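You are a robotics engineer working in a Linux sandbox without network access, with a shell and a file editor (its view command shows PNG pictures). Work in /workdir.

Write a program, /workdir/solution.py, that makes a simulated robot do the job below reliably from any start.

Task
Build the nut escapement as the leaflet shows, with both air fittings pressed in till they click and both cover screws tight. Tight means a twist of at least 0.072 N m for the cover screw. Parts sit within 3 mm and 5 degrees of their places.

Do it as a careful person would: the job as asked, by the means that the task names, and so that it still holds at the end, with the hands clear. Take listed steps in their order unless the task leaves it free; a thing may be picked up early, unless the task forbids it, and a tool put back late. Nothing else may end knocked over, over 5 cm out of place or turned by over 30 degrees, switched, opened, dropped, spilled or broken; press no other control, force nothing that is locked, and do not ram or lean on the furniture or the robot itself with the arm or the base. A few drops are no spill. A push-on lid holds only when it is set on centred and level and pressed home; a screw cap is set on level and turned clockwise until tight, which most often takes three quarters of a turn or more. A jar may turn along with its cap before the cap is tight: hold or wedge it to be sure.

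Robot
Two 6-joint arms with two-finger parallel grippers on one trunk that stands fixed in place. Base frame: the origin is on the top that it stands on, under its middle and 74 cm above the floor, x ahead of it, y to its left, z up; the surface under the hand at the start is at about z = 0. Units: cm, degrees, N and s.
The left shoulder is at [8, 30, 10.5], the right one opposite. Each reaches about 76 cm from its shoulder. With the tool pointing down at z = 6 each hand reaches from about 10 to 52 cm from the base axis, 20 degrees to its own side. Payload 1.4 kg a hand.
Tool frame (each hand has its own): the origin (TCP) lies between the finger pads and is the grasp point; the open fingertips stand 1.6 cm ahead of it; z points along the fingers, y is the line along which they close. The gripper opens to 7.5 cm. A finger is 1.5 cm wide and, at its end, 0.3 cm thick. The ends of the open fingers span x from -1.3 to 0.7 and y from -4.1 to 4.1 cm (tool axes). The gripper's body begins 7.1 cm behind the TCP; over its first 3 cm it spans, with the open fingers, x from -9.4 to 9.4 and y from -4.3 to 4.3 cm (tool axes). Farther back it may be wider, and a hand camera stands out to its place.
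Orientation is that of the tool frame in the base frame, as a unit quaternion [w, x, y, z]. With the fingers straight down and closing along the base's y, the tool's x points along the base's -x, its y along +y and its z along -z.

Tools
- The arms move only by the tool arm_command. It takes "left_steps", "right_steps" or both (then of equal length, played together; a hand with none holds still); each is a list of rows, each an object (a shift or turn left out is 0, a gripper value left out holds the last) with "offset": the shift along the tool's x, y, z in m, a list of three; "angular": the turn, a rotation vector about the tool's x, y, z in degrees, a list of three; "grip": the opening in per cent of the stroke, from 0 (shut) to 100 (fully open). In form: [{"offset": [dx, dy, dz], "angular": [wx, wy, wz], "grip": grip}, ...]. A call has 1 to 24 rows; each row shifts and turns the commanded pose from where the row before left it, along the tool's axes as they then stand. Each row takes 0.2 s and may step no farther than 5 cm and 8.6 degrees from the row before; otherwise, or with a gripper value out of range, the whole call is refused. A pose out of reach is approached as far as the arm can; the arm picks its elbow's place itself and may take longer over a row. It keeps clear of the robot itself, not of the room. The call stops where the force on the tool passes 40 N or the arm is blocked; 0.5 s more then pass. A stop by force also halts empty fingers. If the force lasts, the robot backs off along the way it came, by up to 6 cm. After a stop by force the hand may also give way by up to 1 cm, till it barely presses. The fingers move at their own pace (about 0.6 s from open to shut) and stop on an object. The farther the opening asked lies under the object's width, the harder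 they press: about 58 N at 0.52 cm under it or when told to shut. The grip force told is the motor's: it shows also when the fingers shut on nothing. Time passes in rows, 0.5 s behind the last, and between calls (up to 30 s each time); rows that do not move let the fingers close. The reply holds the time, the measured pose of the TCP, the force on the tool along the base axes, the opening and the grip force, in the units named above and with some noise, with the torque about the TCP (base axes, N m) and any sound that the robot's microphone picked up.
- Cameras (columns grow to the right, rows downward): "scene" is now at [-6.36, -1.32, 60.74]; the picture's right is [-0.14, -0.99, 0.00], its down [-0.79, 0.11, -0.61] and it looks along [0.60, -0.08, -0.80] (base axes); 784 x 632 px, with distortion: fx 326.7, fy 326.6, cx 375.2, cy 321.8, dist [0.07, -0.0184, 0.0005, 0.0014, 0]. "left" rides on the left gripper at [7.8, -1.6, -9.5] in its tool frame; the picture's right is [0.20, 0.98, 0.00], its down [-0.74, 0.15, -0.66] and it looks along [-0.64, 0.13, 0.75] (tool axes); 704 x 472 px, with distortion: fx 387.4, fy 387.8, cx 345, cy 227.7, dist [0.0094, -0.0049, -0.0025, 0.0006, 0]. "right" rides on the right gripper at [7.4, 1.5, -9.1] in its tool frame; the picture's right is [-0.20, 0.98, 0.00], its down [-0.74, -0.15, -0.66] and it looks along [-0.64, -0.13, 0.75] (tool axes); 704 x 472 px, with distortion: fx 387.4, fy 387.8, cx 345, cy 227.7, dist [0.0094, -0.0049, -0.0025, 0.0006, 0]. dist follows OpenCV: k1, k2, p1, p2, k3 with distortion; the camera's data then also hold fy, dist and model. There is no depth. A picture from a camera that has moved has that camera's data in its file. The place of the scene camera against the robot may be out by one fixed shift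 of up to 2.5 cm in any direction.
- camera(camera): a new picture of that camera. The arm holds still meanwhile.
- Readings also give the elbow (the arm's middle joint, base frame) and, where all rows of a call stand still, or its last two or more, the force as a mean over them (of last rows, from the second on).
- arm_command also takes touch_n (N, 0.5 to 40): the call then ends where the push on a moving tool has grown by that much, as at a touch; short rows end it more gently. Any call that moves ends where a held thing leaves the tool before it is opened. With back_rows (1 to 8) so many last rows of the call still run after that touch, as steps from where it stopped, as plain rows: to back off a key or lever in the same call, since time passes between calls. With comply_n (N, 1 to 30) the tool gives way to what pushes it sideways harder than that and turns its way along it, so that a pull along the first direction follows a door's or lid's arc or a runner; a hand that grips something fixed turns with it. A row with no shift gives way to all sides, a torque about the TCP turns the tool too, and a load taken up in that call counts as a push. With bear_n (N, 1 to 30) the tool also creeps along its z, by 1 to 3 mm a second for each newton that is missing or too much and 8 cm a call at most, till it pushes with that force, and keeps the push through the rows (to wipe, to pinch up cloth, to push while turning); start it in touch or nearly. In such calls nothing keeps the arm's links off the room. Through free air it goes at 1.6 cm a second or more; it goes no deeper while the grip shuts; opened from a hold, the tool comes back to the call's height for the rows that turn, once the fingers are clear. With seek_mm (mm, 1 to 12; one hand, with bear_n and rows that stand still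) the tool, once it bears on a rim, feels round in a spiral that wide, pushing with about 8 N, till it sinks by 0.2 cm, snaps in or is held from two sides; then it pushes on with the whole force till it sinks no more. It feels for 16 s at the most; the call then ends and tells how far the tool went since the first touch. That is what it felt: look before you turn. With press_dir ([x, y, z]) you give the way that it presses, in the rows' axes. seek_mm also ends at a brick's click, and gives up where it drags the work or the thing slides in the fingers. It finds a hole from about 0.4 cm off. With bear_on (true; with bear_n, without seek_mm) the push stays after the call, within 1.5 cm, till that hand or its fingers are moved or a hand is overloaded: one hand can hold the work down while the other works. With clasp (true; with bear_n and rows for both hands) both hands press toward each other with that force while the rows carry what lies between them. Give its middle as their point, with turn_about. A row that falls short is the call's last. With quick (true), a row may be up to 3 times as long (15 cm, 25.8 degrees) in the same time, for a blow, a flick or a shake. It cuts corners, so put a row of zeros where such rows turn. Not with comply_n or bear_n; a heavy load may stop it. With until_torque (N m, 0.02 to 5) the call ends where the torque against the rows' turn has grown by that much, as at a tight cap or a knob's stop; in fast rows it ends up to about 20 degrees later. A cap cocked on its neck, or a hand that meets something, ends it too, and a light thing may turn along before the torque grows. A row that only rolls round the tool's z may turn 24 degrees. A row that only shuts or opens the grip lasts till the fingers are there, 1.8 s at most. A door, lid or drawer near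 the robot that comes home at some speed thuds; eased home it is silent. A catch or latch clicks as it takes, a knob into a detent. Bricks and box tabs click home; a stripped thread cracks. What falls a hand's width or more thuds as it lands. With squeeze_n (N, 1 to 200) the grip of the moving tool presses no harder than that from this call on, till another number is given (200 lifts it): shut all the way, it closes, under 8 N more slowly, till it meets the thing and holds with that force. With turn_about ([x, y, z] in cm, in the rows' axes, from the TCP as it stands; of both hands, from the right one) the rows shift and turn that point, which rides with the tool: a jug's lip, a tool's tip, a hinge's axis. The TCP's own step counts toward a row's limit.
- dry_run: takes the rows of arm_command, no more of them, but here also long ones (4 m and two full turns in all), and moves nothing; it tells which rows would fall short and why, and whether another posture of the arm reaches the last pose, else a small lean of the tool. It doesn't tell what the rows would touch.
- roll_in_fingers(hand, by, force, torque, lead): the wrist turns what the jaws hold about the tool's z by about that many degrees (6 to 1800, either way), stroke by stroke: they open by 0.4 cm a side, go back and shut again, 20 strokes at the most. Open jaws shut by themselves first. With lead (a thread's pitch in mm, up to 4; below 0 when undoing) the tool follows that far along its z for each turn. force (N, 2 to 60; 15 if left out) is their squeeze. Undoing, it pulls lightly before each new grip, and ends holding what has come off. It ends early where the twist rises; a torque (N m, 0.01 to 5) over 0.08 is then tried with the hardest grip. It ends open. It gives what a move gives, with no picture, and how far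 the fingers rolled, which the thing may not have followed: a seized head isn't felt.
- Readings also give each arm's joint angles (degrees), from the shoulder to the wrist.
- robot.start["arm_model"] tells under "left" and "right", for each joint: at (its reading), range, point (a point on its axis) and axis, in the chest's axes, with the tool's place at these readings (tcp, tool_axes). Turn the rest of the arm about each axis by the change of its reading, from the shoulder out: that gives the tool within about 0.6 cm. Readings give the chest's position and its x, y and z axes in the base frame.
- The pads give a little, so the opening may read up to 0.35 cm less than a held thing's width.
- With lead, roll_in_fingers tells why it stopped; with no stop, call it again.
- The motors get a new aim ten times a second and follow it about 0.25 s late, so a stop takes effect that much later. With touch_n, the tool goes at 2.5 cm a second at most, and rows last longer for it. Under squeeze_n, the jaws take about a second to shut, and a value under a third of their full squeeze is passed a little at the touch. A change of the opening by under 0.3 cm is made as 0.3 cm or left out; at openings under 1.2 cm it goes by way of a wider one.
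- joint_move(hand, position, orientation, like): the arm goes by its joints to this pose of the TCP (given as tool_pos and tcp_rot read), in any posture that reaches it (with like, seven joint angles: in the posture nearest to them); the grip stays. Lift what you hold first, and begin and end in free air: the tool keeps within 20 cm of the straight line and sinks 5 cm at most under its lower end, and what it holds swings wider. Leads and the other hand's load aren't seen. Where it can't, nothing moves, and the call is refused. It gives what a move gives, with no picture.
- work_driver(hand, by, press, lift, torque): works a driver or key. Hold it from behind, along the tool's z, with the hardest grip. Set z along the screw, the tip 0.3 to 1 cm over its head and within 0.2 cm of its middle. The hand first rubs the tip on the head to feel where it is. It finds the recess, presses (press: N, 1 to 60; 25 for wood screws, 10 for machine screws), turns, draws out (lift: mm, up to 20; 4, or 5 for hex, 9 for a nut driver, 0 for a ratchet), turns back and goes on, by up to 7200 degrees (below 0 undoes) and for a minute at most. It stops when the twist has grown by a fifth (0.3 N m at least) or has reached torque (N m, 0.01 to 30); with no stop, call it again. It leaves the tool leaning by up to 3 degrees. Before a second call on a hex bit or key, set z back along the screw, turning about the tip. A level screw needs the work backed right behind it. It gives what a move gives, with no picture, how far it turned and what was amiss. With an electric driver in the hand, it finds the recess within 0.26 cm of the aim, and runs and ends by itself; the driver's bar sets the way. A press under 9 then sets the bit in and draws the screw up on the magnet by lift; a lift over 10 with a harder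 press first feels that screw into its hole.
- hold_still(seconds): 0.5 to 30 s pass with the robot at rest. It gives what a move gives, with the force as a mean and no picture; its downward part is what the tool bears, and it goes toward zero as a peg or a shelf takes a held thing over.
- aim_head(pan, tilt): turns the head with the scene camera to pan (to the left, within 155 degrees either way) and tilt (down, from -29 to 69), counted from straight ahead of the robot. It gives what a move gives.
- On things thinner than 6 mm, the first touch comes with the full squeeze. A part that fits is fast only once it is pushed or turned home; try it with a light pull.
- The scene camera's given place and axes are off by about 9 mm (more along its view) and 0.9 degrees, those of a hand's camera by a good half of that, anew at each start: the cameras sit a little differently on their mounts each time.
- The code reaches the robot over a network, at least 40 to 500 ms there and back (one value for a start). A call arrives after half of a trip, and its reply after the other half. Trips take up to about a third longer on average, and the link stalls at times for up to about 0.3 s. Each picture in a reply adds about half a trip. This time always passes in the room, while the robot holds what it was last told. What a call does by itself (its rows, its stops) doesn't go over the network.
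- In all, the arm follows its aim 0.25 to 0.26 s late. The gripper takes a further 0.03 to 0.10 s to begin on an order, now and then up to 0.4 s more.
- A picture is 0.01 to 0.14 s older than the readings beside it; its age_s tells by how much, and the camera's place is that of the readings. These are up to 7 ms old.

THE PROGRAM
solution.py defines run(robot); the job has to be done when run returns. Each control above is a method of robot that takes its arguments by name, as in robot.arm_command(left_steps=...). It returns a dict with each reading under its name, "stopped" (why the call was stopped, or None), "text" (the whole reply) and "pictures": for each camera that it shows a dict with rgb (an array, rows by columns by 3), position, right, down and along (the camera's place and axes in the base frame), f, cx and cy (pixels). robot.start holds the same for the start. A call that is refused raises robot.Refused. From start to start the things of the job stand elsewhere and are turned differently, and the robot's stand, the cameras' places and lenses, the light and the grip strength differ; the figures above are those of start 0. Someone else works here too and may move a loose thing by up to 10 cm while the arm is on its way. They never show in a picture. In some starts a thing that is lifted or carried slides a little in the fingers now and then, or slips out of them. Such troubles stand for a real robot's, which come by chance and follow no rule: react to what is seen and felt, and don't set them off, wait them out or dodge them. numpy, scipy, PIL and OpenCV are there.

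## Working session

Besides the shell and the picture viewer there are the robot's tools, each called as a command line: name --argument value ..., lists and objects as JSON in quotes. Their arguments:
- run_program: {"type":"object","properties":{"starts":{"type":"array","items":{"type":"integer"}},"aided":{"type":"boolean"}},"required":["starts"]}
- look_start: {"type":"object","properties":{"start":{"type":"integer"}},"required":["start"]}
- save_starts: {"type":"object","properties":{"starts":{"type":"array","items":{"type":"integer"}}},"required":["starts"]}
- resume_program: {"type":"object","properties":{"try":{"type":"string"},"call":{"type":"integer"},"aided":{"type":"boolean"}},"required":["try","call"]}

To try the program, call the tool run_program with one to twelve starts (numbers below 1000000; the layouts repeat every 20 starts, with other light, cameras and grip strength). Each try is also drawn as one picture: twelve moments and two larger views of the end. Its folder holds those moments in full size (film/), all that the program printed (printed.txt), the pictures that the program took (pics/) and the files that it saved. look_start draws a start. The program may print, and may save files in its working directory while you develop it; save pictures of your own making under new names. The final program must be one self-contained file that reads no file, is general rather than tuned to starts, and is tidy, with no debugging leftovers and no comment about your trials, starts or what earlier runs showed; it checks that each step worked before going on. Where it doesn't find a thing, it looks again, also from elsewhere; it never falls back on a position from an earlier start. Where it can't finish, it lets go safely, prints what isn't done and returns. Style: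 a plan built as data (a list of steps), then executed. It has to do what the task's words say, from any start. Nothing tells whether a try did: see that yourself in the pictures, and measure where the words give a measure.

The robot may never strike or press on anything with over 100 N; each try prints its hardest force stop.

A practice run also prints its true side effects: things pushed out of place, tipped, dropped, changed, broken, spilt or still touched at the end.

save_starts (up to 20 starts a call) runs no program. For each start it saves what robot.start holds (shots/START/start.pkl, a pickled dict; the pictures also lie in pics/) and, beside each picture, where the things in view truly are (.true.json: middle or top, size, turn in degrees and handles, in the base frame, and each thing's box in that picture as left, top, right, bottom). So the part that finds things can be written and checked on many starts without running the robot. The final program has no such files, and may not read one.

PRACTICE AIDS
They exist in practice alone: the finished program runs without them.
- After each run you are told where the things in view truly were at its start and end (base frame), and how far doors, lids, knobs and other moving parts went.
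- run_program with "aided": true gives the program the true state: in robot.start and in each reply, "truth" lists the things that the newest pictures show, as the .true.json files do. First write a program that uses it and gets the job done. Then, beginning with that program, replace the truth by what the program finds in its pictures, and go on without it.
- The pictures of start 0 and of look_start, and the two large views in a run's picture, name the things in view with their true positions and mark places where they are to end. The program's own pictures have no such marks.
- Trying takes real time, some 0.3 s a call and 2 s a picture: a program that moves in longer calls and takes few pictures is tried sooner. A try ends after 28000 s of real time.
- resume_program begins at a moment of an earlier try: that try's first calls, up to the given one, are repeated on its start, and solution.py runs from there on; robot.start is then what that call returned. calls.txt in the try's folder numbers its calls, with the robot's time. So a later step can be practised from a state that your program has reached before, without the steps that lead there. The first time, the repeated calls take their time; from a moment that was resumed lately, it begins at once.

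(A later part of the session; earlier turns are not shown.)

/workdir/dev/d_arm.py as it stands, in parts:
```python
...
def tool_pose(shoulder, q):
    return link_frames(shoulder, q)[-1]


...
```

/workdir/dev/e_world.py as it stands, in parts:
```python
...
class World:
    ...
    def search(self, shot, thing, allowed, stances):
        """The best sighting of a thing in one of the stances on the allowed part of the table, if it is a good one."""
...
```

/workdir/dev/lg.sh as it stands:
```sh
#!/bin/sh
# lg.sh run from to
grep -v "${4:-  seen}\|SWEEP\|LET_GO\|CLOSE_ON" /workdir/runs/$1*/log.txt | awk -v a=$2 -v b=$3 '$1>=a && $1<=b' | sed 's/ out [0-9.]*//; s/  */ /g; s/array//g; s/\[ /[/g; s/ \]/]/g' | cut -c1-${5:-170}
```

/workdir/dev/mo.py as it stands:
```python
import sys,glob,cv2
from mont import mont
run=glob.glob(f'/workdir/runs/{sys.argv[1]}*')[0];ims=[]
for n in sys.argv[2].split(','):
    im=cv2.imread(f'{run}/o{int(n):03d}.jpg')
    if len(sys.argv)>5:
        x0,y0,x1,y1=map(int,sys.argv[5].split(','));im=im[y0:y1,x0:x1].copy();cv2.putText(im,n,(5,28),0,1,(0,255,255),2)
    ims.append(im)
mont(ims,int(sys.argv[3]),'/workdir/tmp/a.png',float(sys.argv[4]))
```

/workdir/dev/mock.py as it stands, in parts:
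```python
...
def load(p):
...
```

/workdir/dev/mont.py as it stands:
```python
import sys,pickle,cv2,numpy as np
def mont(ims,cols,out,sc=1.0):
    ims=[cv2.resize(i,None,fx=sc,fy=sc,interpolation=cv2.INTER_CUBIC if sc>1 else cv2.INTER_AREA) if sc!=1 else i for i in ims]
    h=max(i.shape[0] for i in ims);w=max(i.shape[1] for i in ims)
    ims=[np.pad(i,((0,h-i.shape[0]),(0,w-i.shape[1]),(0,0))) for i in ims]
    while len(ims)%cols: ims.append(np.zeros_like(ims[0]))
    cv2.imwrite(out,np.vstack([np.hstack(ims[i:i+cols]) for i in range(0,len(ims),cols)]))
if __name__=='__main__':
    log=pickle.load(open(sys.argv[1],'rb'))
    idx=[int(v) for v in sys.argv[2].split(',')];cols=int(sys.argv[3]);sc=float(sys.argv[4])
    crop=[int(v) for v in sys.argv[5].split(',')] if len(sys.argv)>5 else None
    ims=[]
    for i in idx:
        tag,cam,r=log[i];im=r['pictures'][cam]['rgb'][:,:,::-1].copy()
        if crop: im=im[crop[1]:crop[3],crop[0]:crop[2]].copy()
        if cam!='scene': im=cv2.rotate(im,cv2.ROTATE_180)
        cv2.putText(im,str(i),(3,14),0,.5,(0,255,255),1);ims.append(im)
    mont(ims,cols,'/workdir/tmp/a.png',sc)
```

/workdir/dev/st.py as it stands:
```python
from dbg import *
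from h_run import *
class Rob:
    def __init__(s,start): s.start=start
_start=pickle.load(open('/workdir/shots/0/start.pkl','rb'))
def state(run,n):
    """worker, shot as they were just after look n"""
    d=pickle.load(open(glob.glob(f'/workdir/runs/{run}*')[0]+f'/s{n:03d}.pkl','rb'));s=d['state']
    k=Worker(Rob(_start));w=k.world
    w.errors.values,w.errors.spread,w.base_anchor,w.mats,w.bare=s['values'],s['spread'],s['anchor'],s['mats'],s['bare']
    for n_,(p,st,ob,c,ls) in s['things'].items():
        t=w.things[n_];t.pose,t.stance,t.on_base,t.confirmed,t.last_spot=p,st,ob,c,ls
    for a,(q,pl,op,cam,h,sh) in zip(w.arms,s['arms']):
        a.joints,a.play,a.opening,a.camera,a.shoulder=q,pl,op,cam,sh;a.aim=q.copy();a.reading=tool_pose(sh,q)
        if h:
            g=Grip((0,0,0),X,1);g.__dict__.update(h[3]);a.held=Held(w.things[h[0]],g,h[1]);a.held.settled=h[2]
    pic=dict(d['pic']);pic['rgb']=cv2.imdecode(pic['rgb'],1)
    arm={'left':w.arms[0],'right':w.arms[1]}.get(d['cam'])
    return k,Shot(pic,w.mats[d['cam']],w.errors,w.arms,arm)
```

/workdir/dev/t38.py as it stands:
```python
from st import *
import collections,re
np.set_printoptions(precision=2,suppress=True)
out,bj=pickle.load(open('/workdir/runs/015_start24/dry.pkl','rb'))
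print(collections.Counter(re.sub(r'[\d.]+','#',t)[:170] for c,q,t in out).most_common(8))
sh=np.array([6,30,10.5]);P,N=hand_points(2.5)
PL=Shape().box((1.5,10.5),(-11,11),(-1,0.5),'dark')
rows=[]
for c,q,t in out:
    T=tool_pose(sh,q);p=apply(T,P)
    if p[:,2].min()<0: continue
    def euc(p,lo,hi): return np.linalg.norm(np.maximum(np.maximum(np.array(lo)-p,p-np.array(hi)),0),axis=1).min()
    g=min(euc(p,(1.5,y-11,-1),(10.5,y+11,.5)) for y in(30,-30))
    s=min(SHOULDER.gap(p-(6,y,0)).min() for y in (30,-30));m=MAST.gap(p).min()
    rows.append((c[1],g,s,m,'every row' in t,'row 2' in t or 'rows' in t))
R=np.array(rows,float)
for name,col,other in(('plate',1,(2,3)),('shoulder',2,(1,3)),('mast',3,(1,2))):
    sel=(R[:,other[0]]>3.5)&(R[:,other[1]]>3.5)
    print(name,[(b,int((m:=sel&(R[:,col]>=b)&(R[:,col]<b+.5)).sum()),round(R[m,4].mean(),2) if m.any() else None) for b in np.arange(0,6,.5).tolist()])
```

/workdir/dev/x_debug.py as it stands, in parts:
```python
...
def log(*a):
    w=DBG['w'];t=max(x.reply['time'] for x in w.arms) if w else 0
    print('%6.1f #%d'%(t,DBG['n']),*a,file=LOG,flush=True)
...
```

```bash
cd /workdir/dev; sed -i "s#glob.glob('/workdir/runs/\*/dry.pkl')\[0\]#'/workdir/runs/015_start24/dry.pkl'#" t38.py; python3 t38.py; cat dbg.py mock.py | head -80
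```

```text
[('every row is in reach', 786), ("left hand would fall short: row # (row #: the arm would meet the robot's body; short by # cm and # degrees; no clear posture reaches the last pose from here; it does with", 326), ("left hand would fall short: row # (row #: the arm would meet the robot's body; short by # cm and # degrees; no clear posture reaches the last pose from here)", 296), ('left hand would fall short: row # (row #: the arm would meet the other arm; short by # cm and # degrees; no clear posture reaches the last pose from here)', 89), ('left hand would fall short: row # (row #: the arm would meet the other arm; short by # cm and # degrees; no clear posture reaches the last pose from here; it does with th', 81), ("left hand would fall short: row # (row #: the arm would meet the robot's body; short by # cm and # degrees; another posture of the arm reaches the last pose)", 19), ('left hand would fall short: row # (row #: the arm would meet the other arm; short by # cm and # degrees; another posture of the arm reaches the last pose)', 3)]
plate [(0.0, 3, np.float64(0.0)), (0.5, 12, np.float64(0.83)), (1.0, 20, np.float64(0.75)), (1.5, 21, np.float64(0.9)), (2.0, 12, np.float64(0.92)), (2.5, 6, np.float64(0.83)), (3.0, 4, np.float64(1.0)), (3.5, 13, np.float64(0.92)), (4.0, 7, np.float64(1.0)), (4.5, 10, np.float64(1.0)), (5.0, 4, np.float64(1.0)), (5.5, 18, np.float64(1.0))]
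shoulder [(0.0, 31, np.float64(0.58)), (0.5, 24, np.float64(0.88)), (1.0, 27, np.float64(0.93)), (1.5, 21, np.float64(0.9)), (2.0, 35, np.float64(0.94)), (2.5, 16, np.float64(0.88)), (3.0, 28, np.float64(0.89)), (3.5, 29, np.float64(0.97)), (4.0, 17, np.float64(1.0)), (4.5, 14, np.float64(1.0)), (5.0, 13, np.float64(1.0)), (5.5, 19, np.float64(1.0))]
mast [(0.0, 6, np.float64(0.17)), (0.5, 3, np.float64(0.0)), (1.0, 13, np.float64(0.54)), (1.5, 8, np.float64(0.62)), (2.0, 13, np.float64(0.54)), (2.5, 11, np.float64(0.91)), (3.0, 6, np.float64(0.83)), (3.5, 8, np.float64(1.0)), (4.0, 6, np.float64(1.0)), (4.5, 3, np.float64(1.0)), (5.0, 1, np.float64(1.0)), (5.5, 1, np.float64(1.0))]
from c_vision import *
from mont import mont
import pickle,glob,time
np.set_printoptions(suppress=True,linewidth=220,precision=2)
def overlay(items,sc=2,crop=None,rot=True,text=''):
    pic=items[0][0].picture
    im=cv2.resize(pic.rgb[:,:,::-1],None,fx=sc,fy=sc,interpolation=cv2.INTER_CUBIC);U=[]
    for k,(view,T) in enumerate(items):
        if T is None: continue
        uv=view.edges(T)[2];U.append(uv)
        for u in uv:
            c=((u+.5)*sc-.5);cv2.circle(im,(int(c[0]*16),int(c[1]*16)),11,[(0,255,0),(255,0,255),(0,255,255),(255,255,0)][k%4],-1,cv2.LINE_AA,4)
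    if crop is not None:
        if np.isscalar(crop):
            c=(U[0].min(0)+U[0].max(0))/2 if U and len(U[0]) else pic.centre;h,w=pic.rgb.shape[:2]
            x0=int(np.clip(c[0]-crop/2,0,w-crop));y0=int(np.clip(c[1]-crop/2,0,h-crop));crop=(x0,y0,x0+crop,y0+crop)
        im=im[int(crop[1]*sc):int(crop[3]*sc),int(crop[0]*sc):int(crop[2]*sc)]
    im=cv2.rotate(im,cv2.ROTATE_180) if rot and pic.size[0]==704 else im.copy()
    cv2.putText(im,text,(3,14),0,.5,(0,255,255),1);return im
from dbg import *
from e_world import *
LOGS=sorted(glob.glob('/workdir/runs/00[67]_start*/log.pkl'))
class Rob:
    def __init__(s,start): s.start=start
TN={'base':'escapement base','leaflet':'leaflet','guide':'red guide','plate':'brass wear plate','stand':'fitting stand','driver':'bench screwdriver','rail':'track rail','cover':'amber cover','plate rest':'plate rest','cover rest':'cover rest','holder':'screw holder','shuttle':'white shuttle','cylinder':'air cylinder','sensor':'orange sensor','fitting':'air fitting','screw':'cover screw'}
def tname(n): return TN[n.replace('first ','').replace('second ','')]
def load(p):
    d=pickle.load(open(p,'rb'));w=World(Rob(d['start']));L=d['log']
    for k,a in enumerate(w.arms):
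        views=[]
        for e in L[3*k:3*k+3]:
            pic=Picture(e['pic'],w.mats[a.side]);pic.blind[385:]=1
            views.append(View(pic,fingers_shape(e['joints'][a.side][2])))
        exp=inverse(a.camera)
        a.camera=inverse(best_fit(views,exp,carried(spread_of(.35,.35,.9,.6,.6,.6),exp),6).seen)
    return d,w
def shot_of(w,e):
    for a in w.arms:
        q,pl,op=e['joints'][a.side];a.errors.drift(a.side,q-a.joints);a.joints,a.play,a.opening=q,pl,op
    arm={'left':w.arms[0],'right':w.arms[1]}.get(e['cam'])
    return Shot(e['pic'],w.mats[e['cam']],w.errors,w.arms,arm)
def terr(d,thing,P=None):
    P=thing.pose if P is None else P
    c=apply(P,thing.shape.middle);T=[t for t in d['truth'] if t['name']==tname(thing.name)]
    if not T: return np.full(3,np.nan),np.nan
    t=min(T,key=lambda t:norm(c-t['centre']))
    per=thing.period
    return c-t['centre'],wrap((yaw_of(P)-t['yaw'])*360/per)*per/360
def allowed(s,m): return 4-m<s[0]<68+m and abs(s[1])<60+m
def calib(d,w,verbose=False,items=None):
    L=d['log'];sh=shot_of(w,L[6]);w.map_table(sh);s=w.search(sh,w.base,w.on_table,[UPRIGHT])
    w.base_anchor=flat(*s.pose[:2,3],yaw=yaw_of(s.pose));s=w.sight_base(sh,s.pose);s.teach();seen=set()
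    for e in L:
        if e['tag']!='base': continue
        h=shot_of(w,e);t0=time.time();G=w.base_guess()
        if e['cam'] not in seen:
            C=Search(h.picture,h.camera(),h.blind,h.blind).candidates(w.base.shape,UPRIGHT,360,lambda s,m:norm(s[:2]-G[:2,3])<9+m,4)
            s=max((w.sight_base(h,c) for c in C+[None]),key=lambda s:s.score);seen.add(e['cam'])
        else: s=w.sight_base(h)
        if verbose: print(e['cam'],'chg',s.change,'surp %.1f'%surprise(s.change,s.prior),'sup %.2f in %.2f out %.2f vis %.2f'%(s.match.support,s.inner,s.outer,s.match.in_sight),'sd',np.sqrt(np.diag(s.match.spread)).round(3).tolist(),'%.1fs'%(time.time()-t0))
        s.teach()
        if items is not None: items.append(overlay([(s.view,s.match.seen)],1))
    w.base.pose=w.base_guess()
    return sh

def restore(p):
    d=pickle.load(open(p,'rb'));w=World(Rob(d['start']))
    w.errors.values,w.errors.spread,w.base_anchor,P,C=pickle.load(open(p[:-7]+'state.pkl','rb'))
    for a,c in zip(w.arms,C): a.camera=c
    w.base.pose=w.base_guess();w.map_table(shot_of(w,d['log'][6]))
    return d,w
def truth_pose(t,th):
    if t['tilt']>45: return None
    return flat(*t['centre'][:2],t['foot_top_z'][0],yaw=t['yaw'])@shift(-th.shape.middle[0],-th.shape.middle[1])
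```

```bash
cd /workdir/dev; cat > t39.py <<'E'
from st import *
for run,t in(('012_start21',122.4),('021_start41',150.4),('022_start26',247.6),('020_start28',326.9)):
    try: M=pickle.load(open(f'/workdir/runs/{run}/moves.pkl','rb'))
    except Exception as e: print(run,e);continue
    print(run)
    for m in M:
        if t-22<m[1]<=t+3:
            sh=np.array([6,30 if m[0]=='left' else -30,10.5]);T=tool_pose(sh,m[3]);print('  ',m[0],m[1],T[:3,3],m[4],m[5],m[7] if len(m)>7 else '')
E
python3 t39.py; ls /workdir/runs/021_start41 | head -50 | tr '\n' ' '; cat /workdir/runs/021_start41/printed.txt
```

```text
012_start21 [Errno 2] No such file or directory: '/workdir/runs/012_start21/moves.pkl'
021_start41
   right 131.0 [21.83 16.01  8.64] None 21 7.46
   right 138.1 [22.52 15.12  4.  ] None 4 7.46
   right 140.1 [22.2  15.66  4.72] None 2 5.75
   right 141.5 [22.2  15.66  3.65] None 3 5.75
   right 143.0 [22.21 15.71  3.65] None 2 4.77
   right 144.2 [22.2  15.71  3.65] None 2 4.77
   right 146.1 [22.4  15.15  5.79] plate 5 4.77
   right 147.3 [22.49 15.31  9.01] plate 2 4.77
   right 150.4 [29.75 -4.35  8.86] plate 8 0.0
   left 151.7 [19.95 48.33 13.84] None 2 7.48
   right 153.2 [29.73 -4.33  8.86] None 2 0.8
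022_start26
   right 226.2 [ 22.19 -47.68  14.6 ] None 24 7.49
   right 227.2 [ 19.94 -48.08  14.08] None 2 7.49
   left 231.9 [26.71 15.64  7.37] None 20 7.49
   left 235.0 [27.07 14.92  4.89] None 3 4.0
   left 236.3 [27.29 14.9   4.9 ] None 2 2.5
   left 237.6 [27.1  14.93  4.52] None 3 2.5
   left 239.0 [27.19 14.9   3.19] None 4 2.5
   left 240.2 [26.88 15.07  3.14] None 3 2.5
   left 241.4 [27.13 14.95  3.26] None 3 2.5
   left 242.7 [27.07 15.    3.31] None 3 2.5
   left 243.9 [26.78 15.17  3.07] None 3 2.5
   left 245.1 [26.8  15.16  3.07] None 2 1.47
   left 246.1 [26.81 15.16  3.07] None 2 1.47
   left 247.6 [26.95 15.37  6.21] second rail 4 0.0
   left 248.8 [26.86 15.36  6.16] None 2 0.8
   left 250.2 [26.89 15.41  8.23] None 4 0.8
020_start28
   right 308.2 [ 27.58 -16.66  10.5 ] second fitting 18 1.13
   right 310.1 [ 29.46 -14.9    6.55] second fitting 6 1.13
   right 313.0 [ 32.97 -12.3   15.37] second fitting 8 1.13
   right 318.5 [ 32.41 -12.34  15.48] second fitting 24 1.13
   right 324.1 [ 32.68 -11.75  14.53] second fitting 24 1.13
   right 325.6 [ 32.89 -11.56  14.35] second fitting 4 1.13
   right 326.9 [ 33.03 -11.45  14.68] None 2 1.91
   right 328.4 [ 33.03 -11.69  17.62] None 4 1.91
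calls.txt film film.png log.txt moves.pkl o001.jpg o002.jpg o003.jpg o004.jpg o005.jpg o006.jpg o007.jpg o008.jpg o009.jpg o010.jpg o011.jpg o012.jpg o013.jpg o014.jpg o015.jpg o016.jpg o017.jpg o018.jpg o019.jpg o020.jpg o021.jpg pics printed.txt s001.pkl s002.pkl s003.pkl s004.pkl s005.pkl s006.pkl s007.pkl s008.pkl s009.pkl s010.pkl s011.pkl s012.pkl s013.pkl s014.pkl s015.pkl s016.pkl s017.pkl s018.pkl s019.pkl s020.pkl s021.pkl solution.py Setback: the plate slipped out of the fingers.
Setback: no grasp fits the plate where it lies.
Not done: plate, first rail, second rail, cover, first screw, second screw.
fitted 0 pics 21 cpu 59
```

```bash
cd /workdir/runs; for f in 01[2-9]*/log.txt 02*/log.txt; do awk -v f=$f '/held/ && /sup/ {gsub(/[][]/,""); if ($5=="rail"||$5=="screw"||$5=="fitting") {a=$6;c=$8;r=$10} else {a=$5;c=$7;r=$9}; if (a*a+c*c>0.06|| r*r>16) print f,$1,$4,$5,a,c,r}' $f; done | awk '{k=$1" "$3" "$4; if (k!=l) print; l=k}' | head -40
```

```text
014_start22/log.txt 115.4 plate 0.02 0.02 0.33 -0.47
014_start24/log.txt 284.9 shuttle 0.61 0.61 1.69 -0.23
014_start24/log.txt 467.4 cover -0.18 -0.18 -0.84 0.26
014_start24/log.txt 538.2 sensor 0.55 0.55 3.37 9.29
014_start24/log.txt 547.2 sensor 0.56 0.56 3.37 9.34
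019_start28/log.txt 363.1 second fitting -0.08 0.23 9.25
```

```bash
cd /workdir/dev; sh lg.sh 021_start41 150 200 "XXX"; python3 mo.py 021_start41 18,19,20,21 2 0.55; pip list 2>/dev/null | head -40
```

```text
 150.4 #17 CALL arm_command stopped in row 8 (right hand): the held thing left the tool; the commanded pose is now the measured one | []
 150.4 #17 SETBACK the plate slippedof the fingers
 150.4 #17 RECOVER
 156.8 #18 base [0.23 -0.1 0.02 -0.02 -0.48 -0.16] sup 0.70 in 0.83 vis 0.76 n 484 sd [0.005, 0.009, 0.014]
 156.8 #18 forget plate
 156.8 #18 SITS plate False
 161.4 #19 seen first rail [33.92 11.14 1.75] yaw -119 tilt 19 sup 0.81 in 0.97 vis 0.96 loose
 161.4 #19 seen plate [29.29 0.96 3.17] yaw 80 tilt 12 sup 0.68 in 0.88 vis 0.92 loose
 161.4 #19 plan plate ('left', ([0. , 0. , 0.4]), 'tilt 22', ([-45., 20., 99., 53., 20., 51.])) True None
 176.0 #20 seen driver [50.9 -5.11 1.55] yaw -89 tilt 0 sup 0.95 in 0.97 vis 0.31 
 176.0 #20 seen plate [28.7 0.54 2.23] yaw 83 tilt 14 sup 0.59 in 0.96 vis 0.57 loose
 176.0 #20 plan plate ('right', ([0. , 0. , 0.4]), 'tilt 5', ([57., 31., 84., 59., -2., -27.])) True None
 191.4 #21 seen plate [28.5 -0.32 4.43] yaw 77 tilt 17 sup 0.94 in 0.88 vis 0.66 loose
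 191.4 #21 seen first rail [32.79 9.02 1.69] yaw 62 tilt 0 sup 0.94 in 0.99 vis 0.68 
 191.4 #21 seen second rail [28.74 11.17 1.69] yaw 62 tilt 0 sup 0.94 in 0.84 vis 0.96 
 191.4 #21 plan plate None True None
 191.4 #21 SETBACK no grasp fits the plate where it lies
 191.4 #21 RECOVER
```

View /workdir/tmp/a.png

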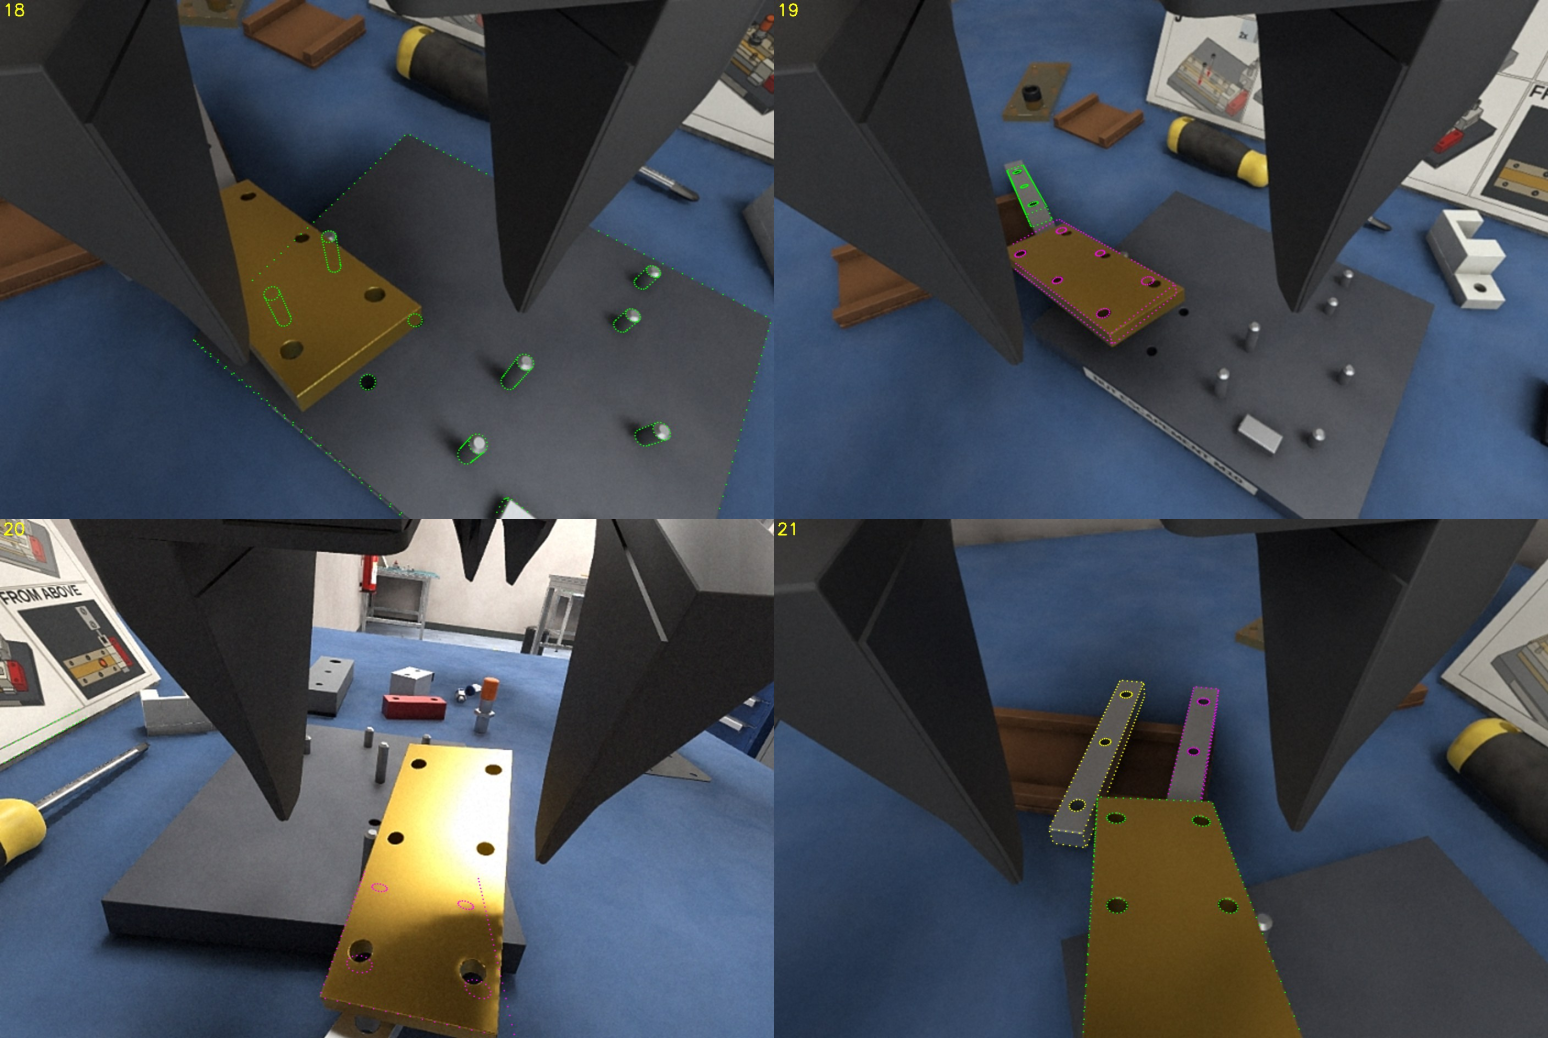

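```bash
cd /workdir/dev; cat > t40.py <<'E'
import glob,re,collections,numpy as np,pickle,os
D=collections.defaultdict(list)
for f in glob.glob('/workdir/runs/0[12][0-9]_*/log.txt'):
    if int(f.split('/')[3][:3])<18: continue
    for l in open(f):
        m=re.search(r'#(\d+)\s+seen (.*?) \[.*tilt (\d+) sup ([\d.]+) in ([\d.]+) out ([\d.]+) vis ([\d.]+)',l)
        if m and int(m[1])>14: D[m[2].replace('first ','').replace('second ','')].append([float(x) for x in m.groups()[3:]])
for k,v in D.items():
    v=np.array(v);s=v[:,:3]@[.55,.33,.12];print(k,len(v),'sup',np.percentile(v[:,0],[5,20,50,80]).round(2),'in',np.percentile(v[:,1],[5,20,50]).round(2),'score',np.percentile(s,[5,20,50]).round(2))
E
python3 t40.py; cp -r /workdir/dev /workdir/tmp/dev_bak1
```

```text
cover rest 34 sup [0.81 0.85 0.88 0.89] in [0.71 0.76 0.88] score [0.8  0.82 0.89]
plate 38 sup [0.88 0.93 0.95 0.95] in [0.83 0.88 0.93] score [0.82 0.93 0.94]
rail 122 sup [0.91 0.93 0.95 0.95] in [0.77 0.9  0.97] score [0.88 0.9  0.93]
plate rest 38 sup [0.76 0.84 0.88 0.92] in [0.77 0.85 0.92] score [0.8  0.86 0.89]
leaflet 4 sup [0.96 0.96 0.96 0.96] in [0.94 0.94 0.94] score [0.9 0.9 0.9]
driver 10 sup [0.7  0.74 0.82 0.86] in [0.61 0.68 0.73] score [0.73 0.75 0.79]
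stand 26 sup [0.91 0.92 0.93 0.94] in [0.85 0.92 0.95] score [0.92 0.92 0.93]
holder 40 sup [0.88 0.9  0.92 0.93] in [0.84 0.94 0.95] score [0.87 0.89 0.93]
shuttle 21 sup [0.89 0.9  0.92 0.93] in [0.8  0.84 0.86] score [0.87 0.9  0.91]
cylinder 17 sup [0.87 0.88 0.9  0.92] in [0.59 0.65 0.95] score [0.82 0.83 0.92]
fitting 82 sup [0.66 0.74 0.8  0.86] in [0.74 0.82 0.89] score [0.77 0.8  0.84]
guide 10 sup [0.93 0.94 0.94 0.95] in [0.91 0.93 0.97] score [0.94 0.95 0.95]
sensor 30 sup [0.78 0.84 0.88 0.9 ] in [0.52 0.55 0.64] score [0.76 0.78 0.81]
cover 41 sup [0.89 0.9  0.91 0.92] in [0.57 0.66 0.71] score [0.79 0.83 0.85]
screw 43 sup [0.77 0.8  0.82 0.9 ] in [0.92 0.97 0.99] score [0.77 0.77 0.82]
```

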